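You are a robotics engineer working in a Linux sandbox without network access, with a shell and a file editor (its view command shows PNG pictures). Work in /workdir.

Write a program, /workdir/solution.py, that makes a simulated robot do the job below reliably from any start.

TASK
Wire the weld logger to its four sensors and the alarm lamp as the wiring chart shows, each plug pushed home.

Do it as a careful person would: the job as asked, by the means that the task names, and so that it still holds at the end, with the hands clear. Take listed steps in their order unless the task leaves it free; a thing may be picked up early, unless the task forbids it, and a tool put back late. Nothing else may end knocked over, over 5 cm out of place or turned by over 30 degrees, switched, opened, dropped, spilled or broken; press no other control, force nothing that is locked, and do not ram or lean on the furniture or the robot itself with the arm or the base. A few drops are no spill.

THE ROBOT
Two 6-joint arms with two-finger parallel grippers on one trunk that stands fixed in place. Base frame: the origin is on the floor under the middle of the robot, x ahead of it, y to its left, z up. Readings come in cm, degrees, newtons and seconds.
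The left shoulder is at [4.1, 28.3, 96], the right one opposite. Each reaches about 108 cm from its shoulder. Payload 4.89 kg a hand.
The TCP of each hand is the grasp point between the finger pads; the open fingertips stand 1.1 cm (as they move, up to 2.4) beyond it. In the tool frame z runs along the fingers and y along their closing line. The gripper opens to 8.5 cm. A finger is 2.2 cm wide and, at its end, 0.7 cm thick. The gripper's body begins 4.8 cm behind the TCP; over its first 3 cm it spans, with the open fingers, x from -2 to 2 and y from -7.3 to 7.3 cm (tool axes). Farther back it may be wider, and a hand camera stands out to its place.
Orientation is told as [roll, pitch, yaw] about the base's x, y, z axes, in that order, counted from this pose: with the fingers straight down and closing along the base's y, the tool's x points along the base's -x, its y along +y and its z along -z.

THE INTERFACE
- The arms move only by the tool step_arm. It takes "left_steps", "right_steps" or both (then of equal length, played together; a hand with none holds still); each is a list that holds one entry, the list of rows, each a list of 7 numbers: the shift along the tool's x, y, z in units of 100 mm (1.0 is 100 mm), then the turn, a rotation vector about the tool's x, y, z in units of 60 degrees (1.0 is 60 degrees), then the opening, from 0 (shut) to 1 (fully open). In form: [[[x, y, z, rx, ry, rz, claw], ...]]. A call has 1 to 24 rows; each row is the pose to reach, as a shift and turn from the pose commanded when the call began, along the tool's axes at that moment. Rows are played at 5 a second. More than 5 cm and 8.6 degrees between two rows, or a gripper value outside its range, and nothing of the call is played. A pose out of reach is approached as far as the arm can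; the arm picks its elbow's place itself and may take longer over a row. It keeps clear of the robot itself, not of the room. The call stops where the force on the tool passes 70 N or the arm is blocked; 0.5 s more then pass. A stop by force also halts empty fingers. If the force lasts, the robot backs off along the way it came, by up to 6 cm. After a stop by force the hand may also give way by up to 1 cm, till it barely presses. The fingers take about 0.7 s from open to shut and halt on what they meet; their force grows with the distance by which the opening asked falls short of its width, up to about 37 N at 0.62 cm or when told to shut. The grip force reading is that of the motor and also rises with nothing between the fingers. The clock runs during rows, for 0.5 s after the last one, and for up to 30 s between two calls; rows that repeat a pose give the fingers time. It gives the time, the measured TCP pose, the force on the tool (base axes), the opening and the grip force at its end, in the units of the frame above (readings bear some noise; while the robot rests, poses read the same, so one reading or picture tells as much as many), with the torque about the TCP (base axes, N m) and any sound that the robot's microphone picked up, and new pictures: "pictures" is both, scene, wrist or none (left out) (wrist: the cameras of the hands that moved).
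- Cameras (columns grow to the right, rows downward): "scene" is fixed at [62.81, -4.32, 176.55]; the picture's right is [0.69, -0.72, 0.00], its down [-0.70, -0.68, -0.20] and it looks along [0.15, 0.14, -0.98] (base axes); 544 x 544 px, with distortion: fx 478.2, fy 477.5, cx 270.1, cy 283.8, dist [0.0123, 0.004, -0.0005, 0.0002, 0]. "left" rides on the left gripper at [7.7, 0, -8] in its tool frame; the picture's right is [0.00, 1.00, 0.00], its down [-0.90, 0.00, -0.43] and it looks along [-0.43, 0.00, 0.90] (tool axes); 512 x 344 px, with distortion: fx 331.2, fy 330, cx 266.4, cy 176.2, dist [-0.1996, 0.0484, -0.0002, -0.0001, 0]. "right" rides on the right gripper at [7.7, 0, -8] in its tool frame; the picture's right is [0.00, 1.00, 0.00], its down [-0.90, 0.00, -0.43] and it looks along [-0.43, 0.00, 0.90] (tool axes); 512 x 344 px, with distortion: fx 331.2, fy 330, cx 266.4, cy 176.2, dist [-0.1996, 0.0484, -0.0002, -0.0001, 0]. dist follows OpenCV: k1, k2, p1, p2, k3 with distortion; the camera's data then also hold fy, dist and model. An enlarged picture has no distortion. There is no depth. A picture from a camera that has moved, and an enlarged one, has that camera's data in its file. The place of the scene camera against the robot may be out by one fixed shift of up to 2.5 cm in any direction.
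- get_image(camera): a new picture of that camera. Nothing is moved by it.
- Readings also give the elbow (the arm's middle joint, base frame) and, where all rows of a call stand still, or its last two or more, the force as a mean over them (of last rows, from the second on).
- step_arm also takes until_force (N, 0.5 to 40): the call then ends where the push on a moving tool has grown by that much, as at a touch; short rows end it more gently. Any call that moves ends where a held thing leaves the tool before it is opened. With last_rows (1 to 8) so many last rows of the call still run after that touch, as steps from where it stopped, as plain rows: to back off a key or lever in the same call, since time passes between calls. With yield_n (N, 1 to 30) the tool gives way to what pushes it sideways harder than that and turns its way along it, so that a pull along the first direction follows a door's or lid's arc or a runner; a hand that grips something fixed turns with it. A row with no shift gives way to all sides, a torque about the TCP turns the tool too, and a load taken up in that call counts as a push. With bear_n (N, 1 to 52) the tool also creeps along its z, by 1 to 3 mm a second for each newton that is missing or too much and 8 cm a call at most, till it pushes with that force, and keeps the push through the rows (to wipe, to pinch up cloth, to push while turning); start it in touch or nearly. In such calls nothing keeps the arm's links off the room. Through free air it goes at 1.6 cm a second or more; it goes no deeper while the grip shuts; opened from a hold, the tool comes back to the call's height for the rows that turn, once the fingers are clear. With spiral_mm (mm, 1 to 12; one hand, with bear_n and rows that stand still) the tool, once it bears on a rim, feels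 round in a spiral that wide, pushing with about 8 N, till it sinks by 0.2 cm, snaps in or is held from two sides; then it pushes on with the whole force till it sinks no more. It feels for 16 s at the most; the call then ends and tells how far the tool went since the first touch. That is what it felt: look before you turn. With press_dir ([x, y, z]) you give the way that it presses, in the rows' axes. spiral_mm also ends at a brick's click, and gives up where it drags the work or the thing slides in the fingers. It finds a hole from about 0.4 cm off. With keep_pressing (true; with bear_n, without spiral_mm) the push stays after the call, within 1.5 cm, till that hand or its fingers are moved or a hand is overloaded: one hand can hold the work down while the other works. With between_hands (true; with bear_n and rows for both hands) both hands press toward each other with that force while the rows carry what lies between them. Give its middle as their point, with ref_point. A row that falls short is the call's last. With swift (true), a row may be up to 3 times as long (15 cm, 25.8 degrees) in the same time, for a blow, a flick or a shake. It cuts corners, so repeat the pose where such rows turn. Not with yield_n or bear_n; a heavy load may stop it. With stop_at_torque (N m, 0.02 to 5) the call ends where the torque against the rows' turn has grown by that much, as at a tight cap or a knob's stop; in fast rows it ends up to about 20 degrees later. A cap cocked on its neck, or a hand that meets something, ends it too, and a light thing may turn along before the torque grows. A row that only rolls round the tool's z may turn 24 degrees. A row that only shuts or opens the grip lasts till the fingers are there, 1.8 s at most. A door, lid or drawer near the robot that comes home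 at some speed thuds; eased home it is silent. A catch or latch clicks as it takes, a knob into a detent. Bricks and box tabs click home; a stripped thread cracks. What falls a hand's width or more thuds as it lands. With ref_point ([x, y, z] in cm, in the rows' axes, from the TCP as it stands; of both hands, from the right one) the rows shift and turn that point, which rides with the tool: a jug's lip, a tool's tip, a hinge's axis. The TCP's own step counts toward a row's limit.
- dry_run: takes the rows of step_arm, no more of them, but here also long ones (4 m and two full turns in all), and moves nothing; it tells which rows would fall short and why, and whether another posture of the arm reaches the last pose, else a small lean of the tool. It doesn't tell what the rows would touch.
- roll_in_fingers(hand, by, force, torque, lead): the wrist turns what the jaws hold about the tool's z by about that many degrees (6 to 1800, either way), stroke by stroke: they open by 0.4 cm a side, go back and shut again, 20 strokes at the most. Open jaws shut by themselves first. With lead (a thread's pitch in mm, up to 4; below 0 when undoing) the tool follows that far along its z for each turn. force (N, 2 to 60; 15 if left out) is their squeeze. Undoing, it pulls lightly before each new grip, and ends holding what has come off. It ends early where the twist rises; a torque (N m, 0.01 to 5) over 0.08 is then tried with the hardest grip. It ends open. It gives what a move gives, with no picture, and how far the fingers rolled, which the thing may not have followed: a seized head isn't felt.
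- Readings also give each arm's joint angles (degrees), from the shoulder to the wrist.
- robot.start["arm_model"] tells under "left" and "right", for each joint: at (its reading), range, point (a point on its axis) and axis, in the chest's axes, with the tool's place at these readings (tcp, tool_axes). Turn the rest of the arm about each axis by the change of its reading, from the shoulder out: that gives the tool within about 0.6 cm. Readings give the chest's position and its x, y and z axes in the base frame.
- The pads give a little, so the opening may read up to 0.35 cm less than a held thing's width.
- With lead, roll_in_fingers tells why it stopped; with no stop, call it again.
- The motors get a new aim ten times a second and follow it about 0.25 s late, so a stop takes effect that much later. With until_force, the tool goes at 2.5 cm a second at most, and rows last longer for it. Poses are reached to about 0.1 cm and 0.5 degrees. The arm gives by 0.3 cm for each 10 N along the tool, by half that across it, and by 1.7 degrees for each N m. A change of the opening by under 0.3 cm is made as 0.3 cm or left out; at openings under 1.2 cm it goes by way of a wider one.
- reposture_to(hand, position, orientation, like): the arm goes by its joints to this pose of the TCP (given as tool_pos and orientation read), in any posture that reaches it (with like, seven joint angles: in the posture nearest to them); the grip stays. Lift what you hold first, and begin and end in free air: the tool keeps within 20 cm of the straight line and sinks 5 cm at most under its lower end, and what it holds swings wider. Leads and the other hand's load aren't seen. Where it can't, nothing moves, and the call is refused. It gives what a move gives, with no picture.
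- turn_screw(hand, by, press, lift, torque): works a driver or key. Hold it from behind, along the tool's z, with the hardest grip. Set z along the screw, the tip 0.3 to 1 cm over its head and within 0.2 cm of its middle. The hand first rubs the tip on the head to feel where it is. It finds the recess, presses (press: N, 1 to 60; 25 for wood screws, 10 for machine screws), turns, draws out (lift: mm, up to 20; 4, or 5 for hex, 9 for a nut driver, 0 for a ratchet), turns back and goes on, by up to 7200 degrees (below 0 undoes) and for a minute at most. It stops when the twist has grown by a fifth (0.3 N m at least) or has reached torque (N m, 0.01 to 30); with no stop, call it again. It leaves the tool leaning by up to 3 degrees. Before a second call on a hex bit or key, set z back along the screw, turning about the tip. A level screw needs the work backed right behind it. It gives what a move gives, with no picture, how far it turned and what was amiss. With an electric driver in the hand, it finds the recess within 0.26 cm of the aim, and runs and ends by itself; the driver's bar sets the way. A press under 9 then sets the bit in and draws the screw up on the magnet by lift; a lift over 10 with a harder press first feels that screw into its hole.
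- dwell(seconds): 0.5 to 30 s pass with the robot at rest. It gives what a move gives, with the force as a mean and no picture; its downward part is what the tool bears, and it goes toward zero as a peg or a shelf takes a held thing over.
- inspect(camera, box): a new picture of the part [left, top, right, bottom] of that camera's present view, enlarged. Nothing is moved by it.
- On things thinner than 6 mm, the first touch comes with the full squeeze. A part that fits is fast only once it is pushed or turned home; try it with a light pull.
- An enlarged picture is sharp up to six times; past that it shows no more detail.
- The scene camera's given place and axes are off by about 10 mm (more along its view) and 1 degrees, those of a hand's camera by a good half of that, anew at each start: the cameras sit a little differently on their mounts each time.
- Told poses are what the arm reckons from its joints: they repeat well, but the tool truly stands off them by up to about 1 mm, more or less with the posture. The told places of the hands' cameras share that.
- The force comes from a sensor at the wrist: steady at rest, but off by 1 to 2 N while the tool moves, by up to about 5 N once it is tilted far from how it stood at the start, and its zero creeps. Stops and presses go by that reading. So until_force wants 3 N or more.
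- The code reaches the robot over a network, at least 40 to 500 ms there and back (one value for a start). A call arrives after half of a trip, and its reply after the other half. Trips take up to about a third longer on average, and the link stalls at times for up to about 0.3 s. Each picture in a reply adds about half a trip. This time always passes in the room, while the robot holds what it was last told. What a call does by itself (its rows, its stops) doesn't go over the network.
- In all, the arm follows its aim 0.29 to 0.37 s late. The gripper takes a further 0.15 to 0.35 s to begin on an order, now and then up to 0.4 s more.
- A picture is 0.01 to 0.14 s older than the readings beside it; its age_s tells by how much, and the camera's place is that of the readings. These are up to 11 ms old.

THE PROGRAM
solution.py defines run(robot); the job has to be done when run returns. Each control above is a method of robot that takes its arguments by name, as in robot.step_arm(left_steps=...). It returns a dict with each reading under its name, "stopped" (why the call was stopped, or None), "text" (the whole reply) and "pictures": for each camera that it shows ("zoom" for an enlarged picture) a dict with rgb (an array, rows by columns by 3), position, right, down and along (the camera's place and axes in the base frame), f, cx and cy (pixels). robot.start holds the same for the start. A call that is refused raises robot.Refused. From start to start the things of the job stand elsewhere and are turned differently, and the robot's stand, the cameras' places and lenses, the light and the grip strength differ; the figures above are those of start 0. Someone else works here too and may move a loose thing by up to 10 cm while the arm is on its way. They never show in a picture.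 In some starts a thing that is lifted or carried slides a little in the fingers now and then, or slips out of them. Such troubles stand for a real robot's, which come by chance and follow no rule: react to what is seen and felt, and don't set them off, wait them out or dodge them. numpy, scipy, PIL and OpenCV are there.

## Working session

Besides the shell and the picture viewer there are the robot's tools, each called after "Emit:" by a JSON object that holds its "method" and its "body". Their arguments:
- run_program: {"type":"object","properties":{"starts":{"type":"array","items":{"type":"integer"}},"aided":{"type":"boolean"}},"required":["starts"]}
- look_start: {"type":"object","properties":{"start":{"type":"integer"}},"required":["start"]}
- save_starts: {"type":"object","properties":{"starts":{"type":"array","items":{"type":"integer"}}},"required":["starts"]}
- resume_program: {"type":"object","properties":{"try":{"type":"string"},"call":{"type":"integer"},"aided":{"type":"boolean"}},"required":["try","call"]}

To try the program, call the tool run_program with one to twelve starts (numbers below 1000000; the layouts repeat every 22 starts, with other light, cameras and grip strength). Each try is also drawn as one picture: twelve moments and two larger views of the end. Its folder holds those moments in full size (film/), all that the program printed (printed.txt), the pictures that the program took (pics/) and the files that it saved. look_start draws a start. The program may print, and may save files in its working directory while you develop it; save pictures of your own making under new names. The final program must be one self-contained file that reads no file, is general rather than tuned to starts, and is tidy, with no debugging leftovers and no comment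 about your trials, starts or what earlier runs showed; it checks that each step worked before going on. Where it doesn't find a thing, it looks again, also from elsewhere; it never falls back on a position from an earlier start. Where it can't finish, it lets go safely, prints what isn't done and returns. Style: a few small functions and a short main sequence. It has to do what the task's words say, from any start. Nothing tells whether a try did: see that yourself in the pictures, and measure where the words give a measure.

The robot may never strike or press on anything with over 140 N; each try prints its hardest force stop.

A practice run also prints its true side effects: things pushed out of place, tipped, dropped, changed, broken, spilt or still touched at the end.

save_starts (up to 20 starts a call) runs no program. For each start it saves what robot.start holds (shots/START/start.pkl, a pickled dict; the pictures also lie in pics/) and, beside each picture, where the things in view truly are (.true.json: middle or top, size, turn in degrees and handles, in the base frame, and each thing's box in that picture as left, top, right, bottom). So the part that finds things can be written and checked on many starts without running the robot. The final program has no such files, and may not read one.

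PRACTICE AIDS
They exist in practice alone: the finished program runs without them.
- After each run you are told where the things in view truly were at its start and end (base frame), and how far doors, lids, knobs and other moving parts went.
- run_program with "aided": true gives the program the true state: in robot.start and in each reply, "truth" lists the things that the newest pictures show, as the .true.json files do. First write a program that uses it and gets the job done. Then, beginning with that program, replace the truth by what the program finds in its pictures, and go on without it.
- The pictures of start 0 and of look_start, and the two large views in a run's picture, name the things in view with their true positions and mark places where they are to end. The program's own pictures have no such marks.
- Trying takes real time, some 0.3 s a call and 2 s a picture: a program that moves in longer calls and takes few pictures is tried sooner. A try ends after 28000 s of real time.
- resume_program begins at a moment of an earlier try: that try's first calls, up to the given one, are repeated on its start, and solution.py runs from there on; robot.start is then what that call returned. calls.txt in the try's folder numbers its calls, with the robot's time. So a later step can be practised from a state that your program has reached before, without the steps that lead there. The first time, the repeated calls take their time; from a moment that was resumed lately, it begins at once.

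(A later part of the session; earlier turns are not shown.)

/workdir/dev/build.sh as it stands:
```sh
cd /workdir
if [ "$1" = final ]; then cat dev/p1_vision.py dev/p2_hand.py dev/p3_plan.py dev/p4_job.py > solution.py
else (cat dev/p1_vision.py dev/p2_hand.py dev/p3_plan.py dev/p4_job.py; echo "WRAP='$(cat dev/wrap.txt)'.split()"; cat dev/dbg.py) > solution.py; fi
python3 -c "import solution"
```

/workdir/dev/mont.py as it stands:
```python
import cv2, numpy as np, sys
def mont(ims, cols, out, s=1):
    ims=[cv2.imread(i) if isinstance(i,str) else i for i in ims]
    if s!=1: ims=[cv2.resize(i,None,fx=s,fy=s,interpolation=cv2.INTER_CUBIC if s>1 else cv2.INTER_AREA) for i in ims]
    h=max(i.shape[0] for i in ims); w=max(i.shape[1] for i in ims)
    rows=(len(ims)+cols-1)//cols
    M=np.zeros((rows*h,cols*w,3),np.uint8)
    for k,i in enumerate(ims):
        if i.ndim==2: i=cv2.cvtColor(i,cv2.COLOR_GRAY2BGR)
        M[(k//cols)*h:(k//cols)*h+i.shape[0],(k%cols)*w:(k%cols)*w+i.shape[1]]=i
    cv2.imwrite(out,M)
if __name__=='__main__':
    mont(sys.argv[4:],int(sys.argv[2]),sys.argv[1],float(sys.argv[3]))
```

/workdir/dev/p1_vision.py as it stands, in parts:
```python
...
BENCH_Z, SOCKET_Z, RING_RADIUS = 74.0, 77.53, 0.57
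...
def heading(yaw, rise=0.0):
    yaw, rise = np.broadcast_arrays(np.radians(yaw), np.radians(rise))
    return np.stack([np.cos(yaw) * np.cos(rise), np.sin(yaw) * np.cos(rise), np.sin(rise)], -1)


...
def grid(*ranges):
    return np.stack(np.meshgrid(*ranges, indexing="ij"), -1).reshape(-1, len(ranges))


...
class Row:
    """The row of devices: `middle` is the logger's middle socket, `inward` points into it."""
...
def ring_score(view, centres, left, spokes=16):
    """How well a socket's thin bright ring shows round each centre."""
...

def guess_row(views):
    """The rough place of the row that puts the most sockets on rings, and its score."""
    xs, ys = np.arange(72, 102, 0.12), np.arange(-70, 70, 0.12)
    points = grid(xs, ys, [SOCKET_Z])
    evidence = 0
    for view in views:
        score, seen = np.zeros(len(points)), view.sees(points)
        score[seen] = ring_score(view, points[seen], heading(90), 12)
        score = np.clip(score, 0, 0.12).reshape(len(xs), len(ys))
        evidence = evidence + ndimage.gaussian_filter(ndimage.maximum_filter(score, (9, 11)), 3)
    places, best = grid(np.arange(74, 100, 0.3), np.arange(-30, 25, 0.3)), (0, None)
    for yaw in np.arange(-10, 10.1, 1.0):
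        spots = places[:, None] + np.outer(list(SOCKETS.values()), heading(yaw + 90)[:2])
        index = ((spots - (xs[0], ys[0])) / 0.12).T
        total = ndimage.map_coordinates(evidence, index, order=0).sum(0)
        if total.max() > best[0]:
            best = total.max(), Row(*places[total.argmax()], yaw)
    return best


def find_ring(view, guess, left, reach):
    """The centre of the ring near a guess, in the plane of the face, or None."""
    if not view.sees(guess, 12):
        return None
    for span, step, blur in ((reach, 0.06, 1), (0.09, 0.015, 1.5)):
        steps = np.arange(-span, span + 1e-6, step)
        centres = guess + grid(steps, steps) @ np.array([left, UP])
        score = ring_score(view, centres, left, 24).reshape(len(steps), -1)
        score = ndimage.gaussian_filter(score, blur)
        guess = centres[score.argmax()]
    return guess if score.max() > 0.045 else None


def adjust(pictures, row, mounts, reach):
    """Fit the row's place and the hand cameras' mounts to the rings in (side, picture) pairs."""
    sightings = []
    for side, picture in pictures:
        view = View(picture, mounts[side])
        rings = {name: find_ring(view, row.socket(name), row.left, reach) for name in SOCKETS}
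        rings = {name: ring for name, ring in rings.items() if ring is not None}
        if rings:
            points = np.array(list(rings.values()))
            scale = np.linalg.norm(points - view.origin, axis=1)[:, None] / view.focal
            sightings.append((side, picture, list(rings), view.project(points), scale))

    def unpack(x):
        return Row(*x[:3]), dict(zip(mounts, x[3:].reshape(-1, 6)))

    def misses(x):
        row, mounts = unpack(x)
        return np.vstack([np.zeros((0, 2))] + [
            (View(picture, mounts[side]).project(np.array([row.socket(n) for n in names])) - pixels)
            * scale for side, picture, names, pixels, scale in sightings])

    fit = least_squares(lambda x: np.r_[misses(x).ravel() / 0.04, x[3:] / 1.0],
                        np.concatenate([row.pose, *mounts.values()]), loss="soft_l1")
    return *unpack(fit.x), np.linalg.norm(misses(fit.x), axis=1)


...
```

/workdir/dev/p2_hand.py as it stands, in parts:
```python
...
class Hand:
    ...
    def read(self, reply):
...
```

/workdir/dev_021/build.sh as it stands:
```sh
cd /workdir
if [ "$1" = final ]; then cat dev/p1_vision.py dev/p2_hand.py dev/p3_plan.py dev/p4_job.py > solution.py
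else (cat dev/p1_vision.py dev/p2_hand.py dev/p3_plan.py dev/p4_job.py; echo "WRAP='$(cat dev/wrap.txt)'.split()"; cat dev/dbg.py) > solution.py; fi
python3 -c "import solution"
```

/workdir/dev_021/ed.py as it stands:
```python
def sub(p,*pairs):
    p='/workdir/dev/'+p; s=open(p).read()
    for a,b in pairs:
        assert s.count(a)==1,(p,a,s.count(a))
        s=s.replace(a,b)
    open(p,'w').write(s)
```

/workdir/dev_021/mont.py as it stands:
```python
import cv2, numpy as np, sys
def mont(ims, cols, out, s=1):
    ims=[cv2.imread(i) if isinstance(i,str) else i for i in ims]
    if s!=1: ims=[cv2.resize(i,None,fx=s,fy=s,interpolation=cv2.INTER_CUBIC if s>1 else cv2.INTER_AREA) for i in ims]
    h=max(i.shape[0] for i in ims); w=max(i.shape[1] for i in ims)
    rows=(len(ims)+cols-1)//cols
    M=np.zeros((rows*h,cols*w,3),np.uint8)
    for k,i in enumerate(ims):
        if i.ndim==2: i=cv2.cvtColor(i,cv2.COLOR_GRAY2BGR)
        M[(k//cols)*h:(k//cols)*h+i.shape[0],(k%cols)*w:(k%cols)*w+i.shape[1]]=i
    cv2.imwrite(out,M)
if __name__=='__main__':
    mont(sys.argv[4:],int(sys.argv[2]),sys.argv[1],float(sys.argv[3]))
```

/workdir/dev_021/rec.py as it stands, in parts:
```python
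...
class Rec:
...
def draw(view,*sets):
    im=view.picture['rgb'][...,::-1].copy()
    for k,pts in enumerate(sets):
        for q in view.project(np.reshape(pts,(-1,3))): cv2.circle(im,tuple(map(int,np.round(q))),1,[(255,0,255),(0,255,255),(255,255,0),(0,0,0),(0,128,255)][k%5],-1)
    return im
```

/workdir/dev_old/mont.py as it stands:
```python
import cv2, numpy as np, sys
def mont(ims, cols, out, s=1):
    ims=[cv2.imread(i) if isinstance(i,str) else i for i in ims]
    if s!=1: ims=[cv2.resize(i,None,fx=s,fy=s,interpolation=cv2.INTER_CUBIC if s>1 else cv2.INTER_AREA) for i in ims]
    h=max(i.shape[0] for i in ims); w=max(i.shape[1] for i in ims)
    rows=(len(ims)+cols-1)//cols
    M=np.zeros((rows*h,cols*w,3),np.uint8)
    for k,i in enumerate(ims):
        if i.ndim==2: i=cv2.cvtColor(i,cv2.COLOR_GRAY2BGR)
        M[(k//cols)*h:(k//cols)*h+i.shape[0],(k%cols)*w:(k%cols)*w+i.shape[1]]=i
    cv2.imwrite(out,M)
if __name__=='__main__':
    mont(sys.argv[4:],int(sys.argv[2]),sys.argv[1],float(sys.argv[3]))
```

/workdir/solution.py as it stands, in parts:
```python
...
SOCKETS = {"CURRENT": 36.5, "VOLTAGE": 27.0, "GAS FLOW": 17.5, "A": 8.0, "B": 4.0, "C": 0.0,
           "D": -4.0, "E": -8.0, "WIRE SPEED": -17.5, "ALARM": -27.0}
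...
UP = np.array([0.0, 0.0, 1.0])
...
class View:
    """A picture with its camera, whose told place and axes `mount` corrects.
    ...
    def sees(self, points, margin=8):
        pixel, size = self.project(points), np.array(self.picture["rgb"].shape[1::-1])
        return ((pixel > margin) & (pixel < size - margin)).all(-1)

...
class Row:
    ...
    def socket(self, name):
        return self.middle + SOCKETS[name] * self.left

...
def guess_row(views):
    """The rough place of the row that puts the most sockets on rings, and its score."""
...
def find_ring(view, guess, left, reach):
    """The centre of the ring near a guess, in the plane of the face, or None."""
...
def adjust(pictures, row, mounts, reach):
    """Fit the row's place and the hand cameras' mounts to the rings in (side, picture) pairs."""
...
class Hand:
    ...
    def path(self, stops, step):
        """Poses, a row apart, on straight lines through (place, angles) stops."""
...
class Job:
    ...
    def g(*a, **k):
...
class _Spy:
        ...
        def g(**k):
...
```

View /workdir/runs/025_start100/film.png

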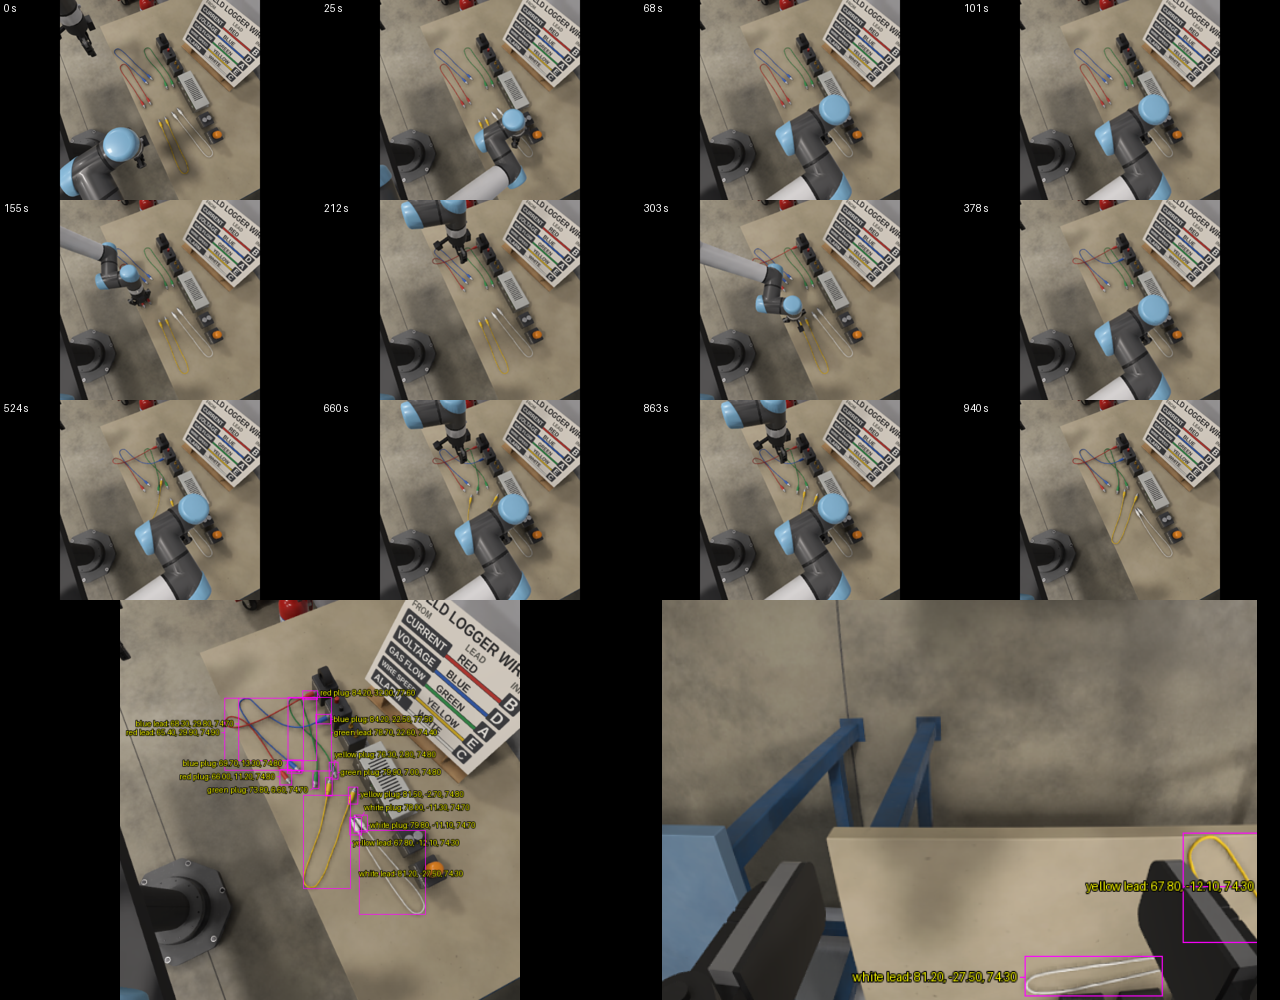

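```bash
cd /workdir; head -12 runs/025_start100/log.txt | cut -c1-300; cat dev/rec.py; cat dev/t_cal2.py; cat dev/dbg.py | head -80
```

```text
[23 t33] find_row: True cpu3
[85.92 -4.42  0.13] [array([ 0.04, -0.38, -0.48,  0.56, -0.33, -0.28]), array([  4.36,  -6.55,   0.12,  -0.93,  -1.23, -22.96])]
[26 t39] survey: g(83.4,6.8,74.8,-96,0.57)  g(79.4,7.2,74.8,-96,0.52)  r(62.0,2.2,74.8,-84,0.53)  r(65.9,2.6,74.8,-84,0.49)  b(72.7,16.5,74.8,-70,0.73)  b(69.0,15.2,74.8,-72,0.72)  w(71.2,-6.4,74.8,76,0.76)  w(75.1,-7.0,74.8,76,0.70)  y(65.8,-5.2,74.8,65,0.55)  y(62.1,-3.5,74.8,67,0.52) 
[26 t39] choose: Hold(side r yellow [62.1 -3.5] sc0.52 ang[67. 12.  0.] w3.1 s-0.7 z76.51 -> WIRE SPEED c0.0)
[29 t49] look_at_plug: None
[33 t56] survey: g(83.4,6.8,74.8,-98,0.54)  g(79.4,7.3,74.8,-97,0.54)  r(61.9,2.3,74.8,-84,0.54)  r(65.9,2.6,74.8,-85,0.50)  b(69.0,15.2,74.8,-72,0.73)  b(72.6,16.6,74.8,-69,0.72)  w(71.2,-6.4,74.8,77,0.75)  w(75.1,-7.0,74.8,76,0.75)  y(65.8,-5.2,74.8,66,0.55)  y(62.1,-3.6,74.8,66,0.54) 
[33 t56] choose: Hold(side r yellow [65.8 -5.2] sc0.55 ang[66. 12.  0.] w3.1 s-0.7 z76.51 -> WIRE SPEED c0.0)
[36 t65] look_at_plug: None
[40 t72] survey: g(79.4,7.2,74.8,-96,0.57)  g(83.4,6.8,74.8,-96,0.55)  r(61.9,2.3,74.8,-84,0.52)  r(65.9,2.6,74.8,-84,0.51)  b(72.6,16.6,74.8,-70,0.74)  b(68.9,15.2,74.8,-72,0.74)  w(71.2,-6.3,74.8,76,0.76)  w(75.1,-6.9,74.8,76,0.73)  y(65.8,-5.1,74.8,65,0.56)  y(62.1,-3.4,74.8,67,0.53) 
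[40 t72] choose: Hold(side r yellow [62.1 -3.4] sc0.53 ang[67. 12.  0.] w3.1 s-1.2 z76.51 -> WIRE SPEED c2.1)
[43 t81] look_at_plug: None
[47 t88] survey: g(79.4,7.3,74.8,-96,0.56)  g(83.4,6.8,74.8,-96,0.54)  r(62.0,2.3,74.8,-84,0.51)  r(65.9,2.7,74.8,-84,0.49)  b(69.0,15.2,74.8,-72,0.73)  b(72.7,16.6,74.8,-70,0.73)  w(71.1,-6.5,74.8,77,0.75)  w(75.0,-7.1,74.8,76,0.75)  y(65.7,-5.2,74.8,66,0.56)  y(62.0,-3.6,74.8,66,0.55) 
import sys,pickle,cv2,numpy as np
sys.path.insert(0,'/workdir'); sys.path.insert(0,'/workdir/dev')
from mont import mont
import solution as S
class Rec:
    def __init__(s,run):
        s.d=d=pickle.load(open(f'/workdir/runs/{run}/rec.pkl','rb')); s.row=S.Row(*d['row']); s.by={e['n']:e for e in d['rec']}
    def view(s,n):
        e=s.by[n]; (c,p),=e['r']['pictures'].items(); side=e['side']
        return S.View(p,s.d['mounts'][side],s.d['hues'][side])
    def job(s,home=()):
        j=S.Job(type('R',(),dict(start=s.d['start']))); j.row=s.row
        for h in j.hands: h.mount=s.d['mounts'][h.side]; h.bench_hue=s.d['hues'][h.side]
        j.home={n:c for c,*e in S.CHART for n in e if n in home}
        return j
def draw(view,*sets):
    im=view.picture['rgb'][...,::-1].copy()
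    for k,pts in enumerate(sets):
        for q in view.project(np.reshape(pts,(-1,3))): cv2.circle(im,tuple(map(int,np.round(q))),1,[(255,0,255),(0,255,255),(255,255,0),(0,0,0),(0,128,255)][k%5],-1)
    return im
import sys,pickle,time; sys.path.insert(0,'dev')
from p1_vision import *
np.set_printoptions(precision=2,suppress=True,linewidth=200)
for f in sys.argv[1:]:
    o=pickle.load(open(f,'rb'))
    pics=[(s,o[f'{s}{k}']['pictures'][s]) for k in range(1,8) for s in ('left','right')]
    sc,row=guess_row([View(p) for s,p in pics[:2]])
    mounts={'left':np.zeros(6),'right':np.zeros(6)}
    for reach in (1.6,.5): row,mounts,e=adjust(pics,row,mounts,reach)
    truth={}
    for k,v in o.items():
        for t in v.get('truth',[]):
            if 'plug' in t['name']: truth[tuple(t['centre'])]=t['name'].split()[0]
    for s in ('left','right'):
        v=View(o[s+'0']['pictures'][s],mounts[s]); G=grid(np.arange(6,24,.5),np.arange(-20,20,.5)); P=row.point(G[:,:1],G[:,1:],74); P=P[v.sees(P)]
        hue=np.array([np.median(v.sample(n,P)) for n in ('redness','blueness')])
        obs=[];rings=[]
        for k in range(8):
            pic=o[f'{s}{k}']['pictures'][s]; v=View(pic,mounts[s],hue)
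            for n in SOCKETS:
                r=find_ring(v,row.socket(n),row.left,.5) if k else None
                if r is not None: rings.append((pic,n,v.project(r),np.linalg.norm(r-v.origin)/330))
            for c in ('red','blue','green','yellow','white'):
                for p in find_plugs(v,c,row):
                    T=[np.array(t) for t,n in truth.items() if n==c]; t=min(T,key=lambda t:np.linalg.norm(p.centre-t)).copy(); t[2]=74.75
                    if p.score>.5 and np.linalg.norm(t-p.centre)<1: obs.append((pic,t,v.project(p.centre),np.linalg.norm(t-v.origin)/330,p.axis,c=='white'))
        for free in (0,1):
            def res(x):
                def V(pic):
                    q=dict(pic); q['f']=pic['f']*(1+x[12]/100); q['fy']=pic['fy']*(1+x[12]/100); return View(q,x[:6])
                r=Row(*x[6:9])
                return np.r_[np.ravel([(V(p).project(r.socket(n)+UP*x[9])-uv)*w/.03 for p,n,uv,w in rings]),np.ravel([(V(p).project(t+a*x[10+wh])-uv)*w/.06 for p,t,uv,w,a,wh in obs]),x[10:12]/.3,x[12]*(.1 if free else 1000)]
            S=least_squares(res,np.r_[mounts[s],row.pose,0,0,0,0],loss='soft_l1')
            print(f[5:16],s[0],'m',S.x[:6],'row',S.x[6:9],'dz,shift,shiftw,f%',S.x[9:],'cost %.0f n %d'%(S.cost,len(S.fun)))


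# ---- development only
import pickle, time, sys
np.set_printoptions(precision=2, suppress=True, linewidth=200)
SNAP = False; T = [0]; REC = []; CUR = ['']; NC = [0]; LINES = []
def _say(*a):
    LINES.append(' '.join(str(x) for x in a))
def _fmt(x):
    if isinstance(x, Hold): return f"Hold({'end' if x.widths[0]>3 else 'side' if x.widths[0]>1 else 'fish' if x.lead is None else 'lead%d' % (len(x.lead)/2)} {x.hand.side[0]} {x.plug.colour} {x.plug.centre[:2].round(1)} sc{x.plug.score:.2f} ang{x.angles.round(0)} w{x.opening:.1f} s{(x.place-x.plug.centre)@x.plug.axis:.1f} z{x.place[2]:.2f} -> {x.target} c{x.cost:.1f})"
    if isinstance(x, Plug): return f"{x.colour[0]}({x.centre[0]:.1f},{x.centre[1]:.1f},{x.centre[2]:.1f},{yaw_of(x.axis):.0f},{x.score:.2f})"
    if isinstance(x, (View, Hand)): return ''
    if isinstance(x, (list, tuple)): return ' '.join(_fmt(y) for y in x)
    if isinstance(x, float): return '%.2f' % x
    return str(x)
def _wrap(name):
    if name not in globals(): return
    f = globals()[name]
    def g(*a, **k):
        old = CUR[0]; CUR[0] = name; t = time.process_time()
        r = f(*a, **k); CUR[0] = old
        _say(f"[{NC[0]} t{T[0]:.0f}] {name}: {_fmt(r)}" + (f" cpu{time.process_time()-t:.0f}" if time.process_time()-t > 3 else ''))
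        if name == 'take' and r is None: _say('   width', [e['r'].get(a[0].hand.side+'_width') for e in REC[-4:]], 'z', [e['r'].get(a[0].hand.side+'_tool_pos',[0,0,0])[2] for e in REC[-4:]])
        if name == 'look_at_seats': _say(list(a[0].home))
        if name == 'find_row': _say(a[0].row.pose, [h.mount for h in a[0].hands])
        if name in ('take', 'plug_in') and SNAP: a[-1].hand.view()
        return r
    globals()[name] = g
for _n in WRAP: _wrap(_n)
class _Spy:
    def __init__(s, robot): s._r = robot; s.start = robot.start; s.Refused = robot.Refused
    def __getattr__(s, n):
        f = getattr(s._r, n)
        def g(**k):
            NC[0] += 1
            r = f(**k)
            T[0] = r.get('t', T[0])
            heard = [l for l in r['text'].splitlines() if 'heard' in l]
            side = 'left' if 'left_steps' in k else 'right'
            if r.get('stopped') or heard: _say(f"   [{NC[0]}] {CUR[0]} {n} stop={str(r.get('stopped'))[11:75]} {heard} p={r.get(side+'_tool_pos')} f={r.get(side+'_force')} w={r.get(side+'_width')}")
            REC.append(dict(n=NC[0], fn=CUR[0], call=n, side=k.get('camera', side), opts={a: b for a, b in k.items() if 'steps' not in a}, r=r))
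            return r
        return g
_run = run; JOBS = []
_init = Job.__init__
def _i(s, robot): _init(s, robot); JOBS.append(s)
Job.__init__ = _i
def run(robot):
    try: _run(_Spy(robot))
    finally:
        j = JOBS[0]
        open('log.txt', 'w').write('\n'.join(LINES) + '\n')
        pickle.dump(dict(rec=REC, start=robot.start, row=j.row.pose if j.row else None, mounts={h.side: h.mount for h in j.hands}, hues={h.side: h.bench_hue for h in j.hands}), open('rec.pkl', 'wb'))
        print('home', len(j.home), 'calls', NC[0])

_fit = fit_outline
def fit_outline(*a):
    r = _fit(*a); g = a[1]
    _say('   outline tip', r.centre + TIP * r.axis - g.centre - TIP * g.axis, 'rise %.1f sc %.2f' % (np.degrees(np.arcsin(r.axis[2])), r.score))
    return r
```

```bash
cd /workdir; cat > dev/t_cal3.py <<'EOF'
import sys; sys.path.insert(0,'/workdir/dev')
from rec import *
from solution import *
R=Rec(sys.argv[1])
pics=[(e['side'],e['r']['pictures'][e['side']]) for e in R.d['rec'] if e['fn']=='find_row' and e['call']=='get_image']
sc,row=guess_row([View(p) for s,p in pics[:2]]); print(sc,row.pose,len(pics))
mounts={'left':np.zeros(6),'right':np.zeros(6)}
ims=[]
for s,p in pics:
    v=View(p)
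    rings={n:find_ring(v,row.socket(n),row.left,1.8) for n in SOCKETS}
    print(s,{n[:4]:((r-row.socket(n))@np.array([row.left,UP]).T).round(1).tolist() for n,r in rings.items() if r is not None},[n for n in SOCKETS if rings[n] is None and v.sees(row.socket(n),12)])
    if s=='right': ims.append(draw(v,[row.socket(n) for n in SOCKETS],[r for r in rings.values() if r is not None]))
for reach in (1.8,.5):
    row,mounts,m=adjust(pics,row,mounts,reach); print(row.pose,mounts,m.round(2))
cv2.imwrite('/workdir/v/a.png',np.vstack([np.hstack(ims[k:k+3]) for k in (0,3)]))
EOF
python3 dev/t_cal3.py 025_start100
```

```text
0.7233978064894577 [86.3 -4.8  1. ] 12
left {'CURR': [-0.2, 0.0], 'VOLT': [0.0, 0.0], 'GAS ': [0.2, -0.0], 'A': [0.3, -0.1], 'B': [0.3, -0.1], 'C': [0.2, -0.1], 'D': [0.2, -0.1]} []
right {'B': [-1.3, -1.3], 'C': [-1.7, 0.6]} ['D', 'E', 'WIRE SPEED', 'ALARM']
left {'CURR': [-0.1, 0.1], 'VOLT': [0.2, 0.1], 'GAS ': [0.4, 0.1], 'A': [0.5, 0.0]} []
left {'CURR': [-0.2, 0.3], 'VOLT': [0.3, 0.3], 'GAS ': [0.6, 0.3]} []
left {'VOLT': [-0.0, 0.0], 'GAS ': [0.2, -0.0], 'B': [0.3, -0.2], 'C': [0.4, 1.8]} ['A']
left {'GAS ': [-0.0, -0.1], 'A': [-0.0, -0.3], 'B': [-0.1, -0.3], 'C': [-0.1, 1.6], 'D': [-0.2, 1.5]} ['E', 'WIRE SPEED', 'ALARM']
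left {'GAS ': [0.0, -0.1], 'A': [0.2, -0.1], 'B': [0.3, -0.1], 'C': [0.3, -0.1], 'D': [0.3, -0.1], 'E': [0.3, -0.1]} []
right {} ['E', 'WIRE SPEED', 'ALARM']
right {} ['WIRE SPEED', 'ALARM']
right {} ['C', 'D', 'E', 'WIRE SPEED', 'ALARM']
right {} ['VOLTAGE', 'GAS FLOW', 'A', 'B', 'C', 'D', 'E', 'WIRE SPEED']
right {} ['A', 'B', 'C', 'D', 'E', 'WIRE SPEED']
[85.9  -4.43  0.1 ] {'left': array([ 0.04, -0.37, -0.48,  0.51, -0.34, -0.31]), 'right': array([  3.95,  -6.65,  -0.01,  -0.9 ,  -1.63, -22.77])} [0.02 0.03 0.02 0.01 0.02 0.02 0.02 0.04 0.05 0.01 0.02 0.01 0.03 0.01 0.02 0.02 0.03 0.   0.01 1.87 0.02 0.01 0.01 1.8  1.84 0.01 0.02 0.03 0.04 0.04 0.07]
[85.92 -4.42  0.13] {'left': array([ 0.04, -0.38, -0.48,  0.56, -0.33, -0.28]), 'right': array([  4.36,  -6.55,   0.12,  -0.93,  -1.23, -22.96])} [0.01 0.03 0.03 0.03 0.01 0.01 0.   0.04 0.05 0.01 0.01 0.   0.03 0.02 0.02 0.03 0.03 0.01 0.02 0.02 0.02 0.01 0.02 0.01 0.01 0.02 0.02 0.03 0.02 0.03 0.04]
```

View /workdir/v/a.png

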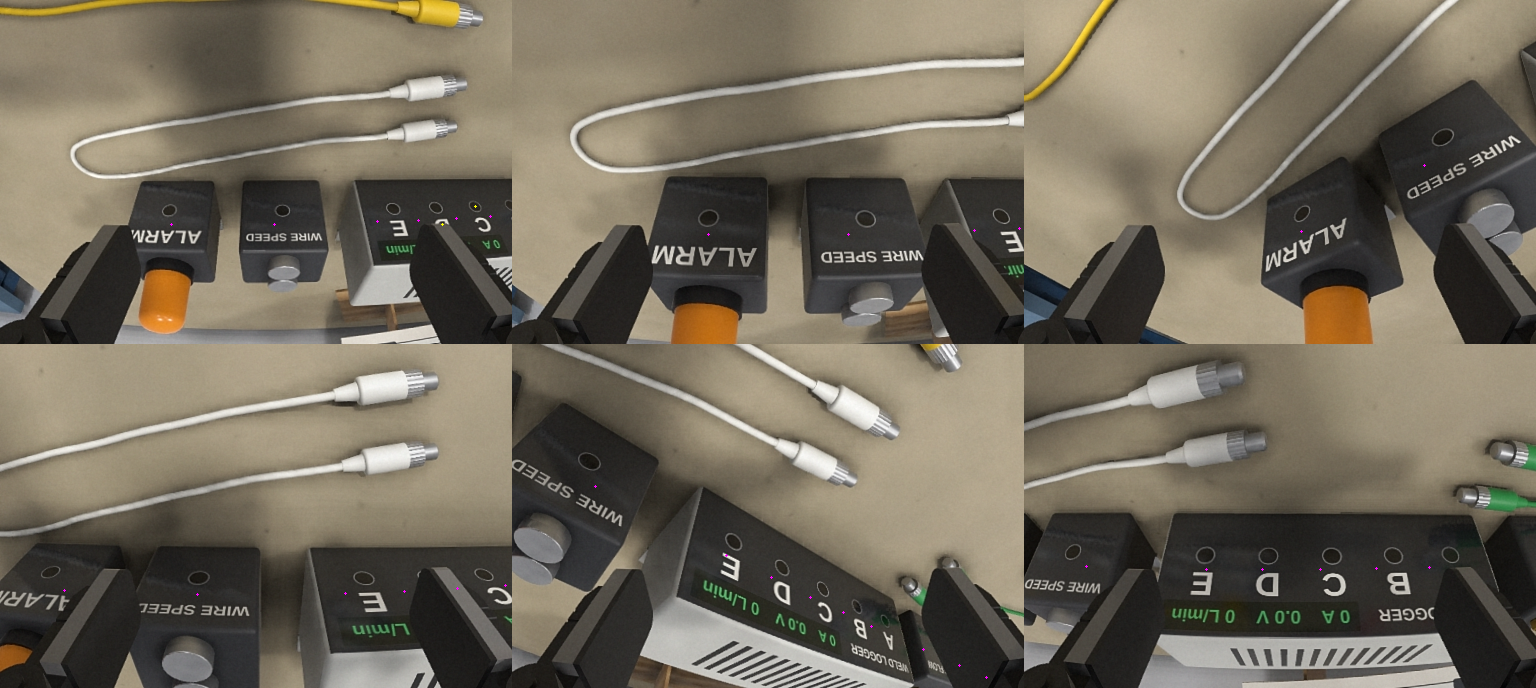

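```bash
cd /workdir; grep -h -A1 'find_row:' runs/0{19,20,21,25}*/log.txt | grep array | sed 's/array//g' | python3 -c "
import sys,re,numpy as np
A=[]
for l in sys.stdin:
    v=[float(x) for x in re.findall(r'-?\d+\.?\d*(?:e-?\d+)?',l)]
    if len(v)==15 and max(map(abs,v[3:]))<4: A+=[v[3:9],v[9:]]
A=np.array(A); print(len(A),A.std(0).round(2),abs(A).max(0))
"; cat dev/ed.py; ls runs/*/rec.pkl | wc -l; nproc
```

```text
70 [0.36 0.34 0.52 0.37 0.38 0.38] [1.03 0.94 1.32 0.93 1.2  1.17]
def sub(p,*pairs):
    p='/workdir/dev/'+p; s=open(p).read()
    for a,b in pairs:
        assert s.count(a)==1,(p,a,s.count(a))
        s=s.replace(a,b)
    open(p,'w').write(s)
55
2
```

```bash
cd /workdir/dev; python3 - <<'EOF'
from ed import sub
sub('p1_vision.py',
('''def adjust(pictures, row, mounts, reach):
    """Fit the row's place and the hand cameras' mounts to the rings in (side, picture) pairs."""
    sightings = []
    for side, picture in pictures:
        view = View(picture, mounts[side])
        rings = {name: find_ring(view, row.socket(name), row.left, reach) for name in SOCKETS}
        rings = {name: ring for name, ring in rings.items() if ring is not None}
        if rings:
''','''def find_rings(view, row, reach):
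    """The sockets' rings in a view, by name; all are out of place by much the same, up to `reach`."""
    steps = np.arange(-reach, reach + 1e-6, 0.06)
    shifts, total = grid(steps, steps) @ view.axes[:2], np.zeros((len(steps), len(steps)))
    for socket in filter(view.sees, map(row.socket, SOCKETS)):
        score = ring_score(view, socket + shifts, row.left).reshape(total.shape)
        total += ndimage.gaussian_filter(ndimage.maximum_filter(score.clip(0, 0.15), 9), 3)
    shift = shifts[total.argmax()]
    rings = {name: find_ring(view, row.socket(name) + shift, row.left, 0.7) for name in SOCKETS}
    return {name: ring for name, ring in rings.items() if ring is not None}


def adjust(pictures, row, mounts, reach):
    """Fit the row's place and the hand cameras' mounts to the rings in (side, picture) pairs.

    Also tells how many rings agree with the fit, for the camera that has the fewest."""
    sightings = []
    for side, picture in pictures:
        view = View(picture, mounts[side])
        if rings := find_rings(view, row, reach):
'''),
('''    return *unpack(fit.x), np.linalg.norm(misses(fit.x), axis=1)
''','''    sides = [side for side, _, names, *_ in sightings for _ in names]
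    agreeing = [side for side, miss in zip(sides, misses(fit.x)) if np.linalg.norm(miss) < 0.1]
    return *unpack(fit.x), min(map(agreeing.count, mounts))
'''))
EOF
sh build.sh final; cd ..; cat > dev/t_cal3.py <<'EOF'
import sys,glob,time; sys.path.insert(0,'/workdir/dev')
from rec import *
from solution import *
np.set_printoptions(precision=2,suppress=True,linewidth=200)
rng=np.random.default_rng(int(sys.argv[2])); amp=float(sys.argv[1])
for f in sorted(sum((glob.glob(f'/workdir/runs/{p}*/rec.pkl') for p in sys.argv[3:]),[])):
    run=f.split('/')[3]; R=Rec(run)
    pics=[(e['side'],e['r']['pictures'][e['side']]) for e in R.d['rec'] if e['fn']=='find_row' and e['call']=='get_image']
    if len(pics)<12: continue
    want={s:rng.normal(0,1,6)*np.array([.36,.36,.5,.38,.38,.38])*amp for s in ('left','right')}
    if amp:
        def pert(s,p):
            v=View(p,R.d['mounts'][s]); v=View({**p,'position':v.origin,'right':v.axes[0],'down':v.axes[1],'along':v.axes[2]},-want[s])
            return s,{**p,'position':v.origin,'right':v.axes[0],'down':v.axes[1],'along':v.axes[2]}
        pics=[pert(*q) for q in pics]
    else: want=R.d['mounts']
    t=time.time()
    sc,row=guess_row([View(p) for s,p in pics[:2]]); g=row.pose-R.row.pose
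    mounts={'left':np.zeros(6),'right':np.zeros(6)}; ns=[]
    for reach in (2.4,.3):
        row,mounts,n=adjust(pics,row,mounts,reach); ns.append(n)
    print(run[4:],'sc%.2f'%sc,g.round(1),ns,'row%.2f'%abs(row.pose-R.row.pose).max(),['%.2f'%abs(mounts[s]-want[s]).max() for s in want],'max%.1f'%max(abs(w).max() for w in want.values()),'%.0fs'%(time.time()-t),flush=True)
EOF
python3 dev/t_cal3.py 0 0 025 & python3 dev/t_cal3.py 0 0 021 > /tmp/a.txt; wait; cat /tmp/a.txt
```

```text
start100 sc0.72 [ 0.4 -0.4  0.9] [12, 26] row0.05 ['0.03', '22.89'] max23.0 4s
start101 sc0.82 [ 0.3 -0.5 -0. ] [25, 25] row0.01 ['0.01', '0.02'] max0.9 5s
start102 sc1.02 [-0.3 -0.4 -1.1] [28, 28] row0.01 ['0.01', '0.04'] max0.8 7s
start103 sc1.00 [0.3 0.1 1. ] [26, 26] row0.01 ['0.03', '0.03'] max0.6 5s
start104 sc0.65 [ 0.4 -0.1  1. ] [28, 28] row0.00 ['0.02', '0.02'] max0.5 4s
start105 sc0.97 [-0.3 -0.5 -1.1] [24, 24] row0.00 ['0.01', '0.02'] max0.6 5s
start106 sc1.01 [ 0.4 -0.2  0. ] [27, 28] row0.01 ['0.00', '0.02'] max1.3 5s
start107 sc1.18 [ 0.4  0.  -1. ] [22, 27] row0.01 ['0.02', '0.02'] max1.1 4s
start108 sc1.15 [-0.9 -0.2 -1.1] [22, 29] row0.00 ['0.03', '0.03'] max0.6 5s
start109 sc1.02 [-0.2 -0.2  1.2] [28, 28] row0.00 ['0.01', '0.03'] max0.4 5s
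start110 sc0.75 [-0.3 -0.6 -0.1] [25, 26] row0.01 ['0.02', '0.01'] max1.2 4s
start111 sc0.85 [ 0.9 -0.4  3. ] [20, 27] row0.00 ['0.01', '0.01'] max0.9 4s
start31 sc0.69 [ 1.3  0.3 -0.9] [25, 28] row0.01 ['0.02', '0.00'] max1.0 4s
start32 sc0.73 [ 0.  -0.8  2. ] [24, 27] row0.00 ['0.02', '0.02'] max0.9 5s
start34 sc1.16 [-0.5  0.   0. ] [27, 27] row0.00 ['0.01', '0.02'] max0.8 6s
start35 sc0.72 [-0.3  0.4 -1. ] [27, 29] row0.01 ['0.00', '0.02'] max0.8 4s
start36 sc1.26 [ 0.3 -0.2 -0. ] [28, 28] row0.01 ['0.01', '0.01'] max0.5 4s
start37 sc1.23 [-0.2  0.6 -0.1] [26, 26] row0.01 ['0.02', '0.01'] max1.2 5s
start39 sc0.80 [ 0.6 -0.2 -2. ] [24, 25] row0.01 ['0.01', '0.02'] max0.7 4s
start43 sc0.97 [-0.3  0.7  0.9] [25, 26] row0.01 ['0.03', '0.06'] max1.0 4s
start44 sc1.07 [-0.6 -0.1 -0.1] [29, 29] row0.01 ['0.01', '0.01'] max0.6 4s
start48 sc1.11 [-0.2 -0.3  1. ] [27, 27] row0.00 ['0.01', '0.02'] max0.6 4s
start72 sc0.65 [-0.3  0.1  1.9] [24, 26] row0.00 ['0.02', '0.03'] max0.7 4s
start99 sc0.66 [ 1.  -0.2  1.9] [18, 28] row0.00 ['0.02', '0.01'] max1.1 4s
```

```bash
cd /workdir; sed -i 's/for reach in (2.4,.3)/for reach in (2.4,1.5,.3)/' dev/t_cal3.py; python3 dev/t_cal3.py 2 1 025_start10[1-9] 019 > /tmp/b.txt & python3 dev/t_cal3.py 2 2 021 020 > /tmp/a.txt; wait; python3 dev/t_cal3.py 0 0 025_start100; cat /tmp/a.txt /tmp/b.txt
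```

```text
start100 sc0.72 [ 0.4 -0.4  0.9] [12, 26, 26] row0.05 ['0.05', '22.89'] max23.0 5s
start50 sc0.66 [ 1.3  0.6 -3.9] [17, 28, 28] row0.01 ['0.02', '0.01'] max1.9 6s
start60 sc0.84 [ 1.3  0.2 -0. ] [21, 29, 29] row0.01 ['0.03', '0.02'] max0.8 9s
start63 sc0.65 [-0.1 -0.3 -1. ] [16, 28, 28] row0.01 ['0.07', '0.04'] max2.1 8s
start77 sc0.76 [ 0.7  0.3 -2. ] [27, 27, 28] row0.01 ['0.02', '0.01'] max1.4 7s
start84 sc0.91 [-0.8  1.  -2. ] [14, 27, 27] row0.00 ['0.02', '0.01'] max2.4 7s
start86 sc0.75 [ 0.7 -0.2  1.1] [3, 15, 29] row0.00 ['0.02', '0.03'] max1.8 6s
start31 sc1.22 [-0.2  0.  -0.9] [27, 28, 28] row0.01 ['0.02', '0.01'] max1.3 6s
start32 sc0.70 [0.  1.3 1. ] [25, 27, 27] row0.01 ['0.02', '0.01'] max1.0 6s
start34 sc0.66 [ 1.3 -0.6  0. ] [20, 26, 27] row0.00 ['0.01', '0.02'] max1.9 6s
start35 sc0.47 [-0.9 -9.5 -0. ] [4, 5, 4] row9.51 ['0.28', '0.94'] max1.5 6s
start36 sc0.86 [0.3 0.7 2. ] [26, 28, 28] row0.01 ['0.01', '0.01'] max1.3 6s
start37 sc1.14 [ 1.  -0.6 -1.1] [22, 26, 26] row0.01 ['0.02', '0.02'] max1.6 6s
start39 sc0.49 [-0.   0.7 -1. ] [23, 25, 25] row0.00 ['0.02', '0.04'] max1.3 6s
start43 sc0.69 [-0.3 -0.8  0.9] [26, 26, 26] row0.01 ['0.03', '0.04'] max1.5 7s
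start44 sc0.71 [-0.6  8.6 -0.1] [3, 4, 3] row9.56 ['1.47', '0.16'] max2.0 6s
start48 sc0.53 [ 0.1 -0.6 -2. ] [27, 27, 27] row0.00 ['0.03', '0.02'] max1.5 5s
start72 sc0.72 [-0.   0.1  0.9] [26, 26, 26] row0.01 ['0.02', '0.02'] max1.5 5s
start99 sc1.03 [-0.5 -0.2 -1.1] [7, 28, 28] row0.00 ['0.04', '0.01'] max1.7 5s
start23 sc1.28 [-0.5  0.1 -0.9] [28, 28, 28] row0.00 ['0.02', '0.01'] max1.0 6s
start24 sc0.93 [0.  0.8 1. ] [27, 28, 28] row0.01 ['0.01', '0.02'] max1.0 9s
start25 sc0.63 [ 0.3 -1.2 -1.1] [3, 4, 9] row0.03 ['4.04', '0.04'] max2.0 8s
start27 sc0.67 [ 1.3  0.1 -0.9] [24, 26, 26] row0.02 ['0.01', '0.02'] max1.2 7s
start29 sc0.69 [ 1.3 -0.3  2.9] [19, 29, 29] row0.00 ['0.03', '0.02'] max0.9 6s
start30 sc0.67 [0.4 0.2 1.2] [21, 25, 24] row0.00 ['0.02', '0.05'] max1.6 5s
start101 sc0.84 [-0.6  0.1  3. ] [23, 25, 25] row0.00 ['0.01', '0.04'] max1.2 6s
start102 sc0.96 [-0.6 -0.1  1.9] [22, 28, 28] row0.00 ['0.01', '0.02'] max1.7 6s
start103 sc0.79 [-0.9 -0.2 -0. ] [12, 26, 26] row0.00 ['0.04', '0.05'] max1.4 6s
start104 sc1.15 [-0.5 -1.  -1. ] [24, 28, 28] row0.00 ['0.02', '0.02'] max1.3 6s
start105 sc0.61 [ 0.6  0.4 -3.1] [13, 24, 24] row0.00 ['0.09', '0.01'] max2.5 6s
start106 sc1.24 [ 0.4 -0.2  0. ] [27, 28, 28] row0.01 ['0.01', '0.04'] max1.1 6s
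start107 sc0.99 [ 0.7 -0.6  1. ] [24, 27, 27] row0.00 ['0.02', '0.03'] max1.2 6s
start108 sc0.81 [-0.6  1.6 -0.1] [5, 23, 29] row0.01 ['0.02', '0.03'] max2.1 6s
start109 sc1.05 [-0.2  1.  -0.8] [28, 28, 28] row0.01 ['0.02', '0.03'] max1.2 6s
```

```bash
cd /workdir/dev; python3 - <<'EOF'
from ed import sub
s=open('p1_vision.py').read()
a=s.index('def guess_row'); b=s.index('def find_ring(')
new='''def guess_row(views):
    """The rough place of the row that puts the most sockets on rings, and its score.

    Each view may be out by a shift of its own."""
    xs, ys, step = np.arange(72, 102, 0.12), np.arange(-70, 70, 0.12), 0.12
    points, yaws = grid(xs, ys, [SOCKET_Z]), np.arange(-10, 10.1, 1.0)
    fronts, middles = np.arange(74, 100, 0.3), np.arange(-30, 25, 0.3)
    places, total = grid(fronts, middles), 0
    for view in views:
        score, seen = np.zeros(len(points)), view.sees(points)
        score[seen] = ring_score(view, points[seen], heading(90), 12)
        score = np.clip(score, 0, 0.12).reshape(len(xs), len(ys))
        evidence = ndimage.gaussian_filter(ndimage.maximum_filter(score, (7, 7)), 2)
        fits = []
        for yaw in yaws:
            spots = places[:, None] + np.outer(list(SOCKETS.values()), heading(yaw + 90)[:2])
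            fits.append(ndimage.map_coordinates(evidence, ((spots - (xs[0], ys[0])) / step).T, order=0).sum(0))
        fits = np.reshape(fits, (len(yaws), len(fronts), len(middles)))
        total = total + ndimage.gaussian_filter(ndimage.maximum_filter(fits, (5, 9, 7)), (1.5, 3, 2))
    yaw, front, middle = np.unravel_index(total.argmax(), total.shape)
    return total.max(), Row(fronts[front], middles[middle], yaws[yaw])


'''
open('p1_vision.py','w').write(s[:a]+new+s[b:])
EOF
sh build.sh final; cd ..; python3 dev/t_cal3.py 2 1 025_start10[1-9] 019 > /tmp/b.txt & python3 dev/t_cal3.py 2 2 021 020 > /tmp/a.txt; wait; python3 dev/t_cal3.py 0 0 025_start100; cat /tmp/a.txt /tmp/b.txt
```

```text
start100 sc0.96 [-0.5 -0.1 -0.1] [18, 26, 26] row0.05 ['0.04', '22.90'] max23.0 5s
start50 sc0.92 [ 0.7  0.6 -0.9] [27, 28, 28] row0.01 ['0.01', '0.01'] max1.9 7s
start60 sc0.70 [ 1.3  0.2 -0. ] [21, 29, 29] row0.01 ['0.03', '0.02'] max0.8 7s
start63 sc0.62 [-0.1  0.   0. ] [15, 28, 28] row0.01 ['0.08', '0.04'] max2.1 7s
start77 sc0.85 [ 0.4  0.3 -1. ] [26, 27, 28] row0.00 ['0.02', '0.02'] max1.4 8s
start84 sc0.93 [-0.8  1.  -1. ] [13, 27, 27] row0.00 ['0.02', '0.01'] max2.4 8s
start86 sc0.77 [ 0.7 -0.2  1.1] [3, 15, 29] row0.00 ['0.02', '0.03'] max1.8 7s
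start31 sc1.27 [-0.2  0.  -0.9] [27, 28, 28] row0.01 ['0.02', '0.01'] max1.3 6s
start32 sc0.77 [0.6 0.4 1. ] [26, 27, 27] row0.01 ['0.02', '0.01'] max1.0 7s
start34 sc0.67 [ 1.  -0.3  0. ] [23, 26, 27] row0.00 ['0.01', '0.02'] max1.9 7s
start35 sc0.45 [-0.9 -9.5 -1. ] [5, 6, 5] row9.48 ['0.17', '1.00'] max1.5 7s
start36 sc1.10 [0.6 0.7 1. ] [28, 28, 28] row0.01 ['0.01', '0.01'] max1.3 7s
start37 sc1.06 [ 1.  -0.6 -0.1] [24, 26, 26] row0.01 ['0.02', '0.02'] max1.6 7s
start39 sc0.58 [-1.8  9.4  0. ] [2, 2, 4] row9.01 ['1.07', '4.60'] max1.3 6s
start43 sc0.67 [ 0.  -0.8  1.9] [24, 26, 26] row0.01 ['0.02', '0.03'] max1.5 7s
start44 sc0.68 [-0.3  0.5 -0.1] [1, 5, 5] row0.08 ['0.04', '10.77'] max2.0 6s
start48 sc0.62 [ 1.3 -0.6 -1. ] [21, 27, 27] row0.00 ['0.03', '0.02'] max1.5 6s
start72 sc0.77 [0.6 0.1 1.9] [23, 26, 26] row0.01 ['0.02', '0.02'] max1.5 6s
start99 sc0.92 [-0.5 -0.2 -1.1] [7, 28, 28] row0.00 ['0.04', '0.01'] max1.7 5s
start23 sc1.23 [-0.5  0.1 -0.9] [28, 28, 28] row0.00 ['0.02', '0.01'] max1.0 7s
start24 sc0.99 [ 0.3  1.1 -0. ] [28, 28, 28] row0.01 ['0.01', '0.01'] max1.0 6s
start25 sc0.69 [ 0.9 -1.8 -2.1] [6, 4, 9] row0.03 ['4.04', '0.03'] max2.0 7s
start27 sc0.66 [1.3 0.1 0.1] [26, 26, 26] row0.01 ['0.01', '0.01'] max1.2 8s
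start29 sc0.97 [ 0.7 -0.3  0.9] [24, 29, 29] row0.00 ['0.01', '0.02'] max0.9 8s
start30 sc0.72 [-0.2 -0.1 -0.8] [18, 25, 24] row0.01 ['0.02', '0.05'] max1.6 6s
start101 sc0.98 [-0.6  0.1  2. ] [24, 25, 25] row0.00 ['0.02', '0.03'] max1.2 6s
start102 sc0.98 [-0.9 -0.1  1.9] [20, 28, 28] row0.00 ['0.01', '0.02'] max1.7 7s
start103 sc0.82 [-0.9 -0.2  1. ] [11, 26, 26] row0.01 ['0.05', '0.05'] max1.4 7s
start104 sc0.94 [-0.5 -1.  -1. ] [24, 28, 28] row0.00 ['0.02', '0.02'] max1.3 6s
start105 sc0.58 [ 0.6  0.4 -1.1] [0, 23, 24] row0.00 ['0.10', '0.02'] max2.5 7s
start106 sc1.21 [ 0.4 -0.2  1. ] [28, 28, 28] row0.00 ['0.02', '0.03'] max1.1 7s
start107 sc1.21 [ 1.  -0.6  0. ] [27, 27, 27] row0.01 ['0.03', '0.02'] max1.2 7s
start108 sc0.80 [-0.3  1.9 -0.1] [4, 20, 29] row0.00 ['0.03', '0.02'] max2.1 7s
start109 sc1.19 [ 0.1  1.  -0.8] [28, 28, 28] row0.01 ['0.01', '0.03'] max1.2 7s
```

```bash
cd /workdir; sed -i 's/for s,p in pics\[:2\]/for s,p in pics/; s/sc,g.round/sc,g.round/' dev/t_cal3.py; python3 dev/t_cal3.py 2 1 025_start10[1-9] 019 > /tmp/b.txt & python3 dev/t_cal3.py 2 2 021 020 > /tmp/a.txt; wait; python3 dev/t_cal3.py 0 0 025_start100; cat /tmp/a.txt /tmp/b.txt
```

```text
start100 sc4.18 [-0.5 -0.1 -0.1] [18, 26, 26] row0.05 ['0.04', '22.90'] max23.0 8s
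start50 sc4.12 [ 0.4  0.3 -0.9] [27, 28, 28] row0.00 ['0.02', '0.01'] max1.9 18s
start60 sc3.19 [ 1.3  0.2 -0. ] [21, 29, 29] row0.01 ['0.03', '0.02'] max0.8 22s
start63 sc2.85 [-0.1 -0.3  0. ] [15, 28, 28] row0.01 ['0.08', '0.02'] max2.1 22s
start77 sc3.59 [0.4 0.3 0. ] [25, 27, 28] row0.00 ['0.02', '0.02'] max1.4 20s
start84 sc3.48 [-0.5  0.7 -1. ] [10, 27, 27] row0.00 ['0.01', '0.01'] max2.4 19s
start86 sc3.00 [ 0.7 -0.2  1.1] [3, 15, 29] row0.00 ['0.02', '0.03'] max1.8 19s
start31 sc5.56 [-0.2  0.  -0.9] [27, 28, 28] row0.01 ['0.02', '0.01'] max1.3 20s
start32 sc3.22 [0.9 0.1 1. ] [25, 27, 27] row0.01 ['0.02', '0.01'] max1.0 17s
start34 sc3.13 [ 0.1 -0.3 -1. ] [26, 26, 27] row0.00 ['0.02', '0.02'] max1.9 16s
start35 sc2.06 [-0.3 -0.8 -2. ] [22, 29, 28] row0.00 ['0.03', '0.03'] max1.5 16s
start36 sc4.90 [0.3 0.7 1. ] [28, 28, 28] row0.01 ['0.01', '0.01'] max1.3 15s
start37 sc4.48 [ 1.  -0.6 -0.1] [24, 26, 26] row0.01 ['0.02', '0.02'] max1.6 16s
start39 sc3.00 [-0.9  1.   2. ] [17, 25, 25] row0.01 ['0.02', '0.04'] max1.3 16s
start43 sc2.54 [-0.3 -0.8  1.9] [24, 26, 26] row0.01 ['0.02', '0.04'] max1.5 17s
start44 sc2.91 [-0.6  0.2 -0.1] [0, 1, 6] row0.05 ['0.03', '0.44'] max2.0 13s
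start48 sc3.45 [ 1.  -0.6 -1. ] [25, 27, 27] row0.00 ['0.03', '0.02'] max1.5 7s
start72 sc2.93 [0.6 0.1 1.9] [23, 26, 26] row0.01 ['0.02', '0.02'] max1.5 7s
start99 sc4.05 [-0.2 -0.2 -1.1] [6, 28, 28] row0.00 ['0.03', '0.01'] max1.7 6s
start23 sc5.57 [-0.5  0.1 -0.9] [28, 28, 28] row0.00 ['0.02', '0.01'] max1.0 18s
start24 sc4.85 [ 0.   0.8 -0. ] [28, 28, 28] row0.01 ['0.01', '0.02'] max1.0 21s
start25 sc2.97 [ 0.9 -1.5 -1.1] [3, 4, 9] row0.03 ['4.04', '0.03'] max2.0 20s
start27 sc3.44 [1.3 0.1 0.1] [26, 26, 26] row0.01 ['0.01', '0.01'] max1.2 21s
start29 sc3.89 [ 0.4 -0.3  0.9] [25, 29, 29] row0.00 ['0.02', '0.02'] max0.9 18s
start30 sc3.36 [-0.2 -0.1  0.2] [19, 25, 24] row0.00 ['0.02', '0.04'] max1.6 17s
start101 sc4.21 [-0.3  0.1  2. ] [23, 25, 25] row0.00 ['0.02', '0.03'] max1.2 20s
start102 sc4.24 [-0.6 -0.1  1.9] [22, 28, 28] row0.00 ['0.01', '0.02'] max1.7 16s
start103 sc3.57 [-0.6 -0.2  1. ] [11, 26, 26] row0.01 ['0.04', '0.05'] max1.4 16s
start104 sc4.27 [-0.5 -1.  -1. ] [24, 28, 28] row0.00 ['0.02', '0.02'] max1.3 15s
start105 sc3.01 [ 0.   0.4 -1.1] [2, 4, 6] row0.14 ['8.98', '0.09'] max2.5 15s
start106 sc5.09 [0.4 0.1 1. ] [28, 28, 28] row0.01 ['0.02', '0.04'] max1.1 16s
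start107 sc5.14 [ 0.7 -0.6  0. ] [27, 27, 27] row0.00 ['0.03', '0.02'] max1.2 17s
start108 sc3.57 [-0.3  1.3 -0.1] [4, 18, 29] row0.00 ['0.03', '0.02'] max2.1 16s
start109 sc5.14 [-0.2  0.7 -0.8] [28, 28, 28] row0.00 ['0.01', '0.03'] max1.2 15s
```

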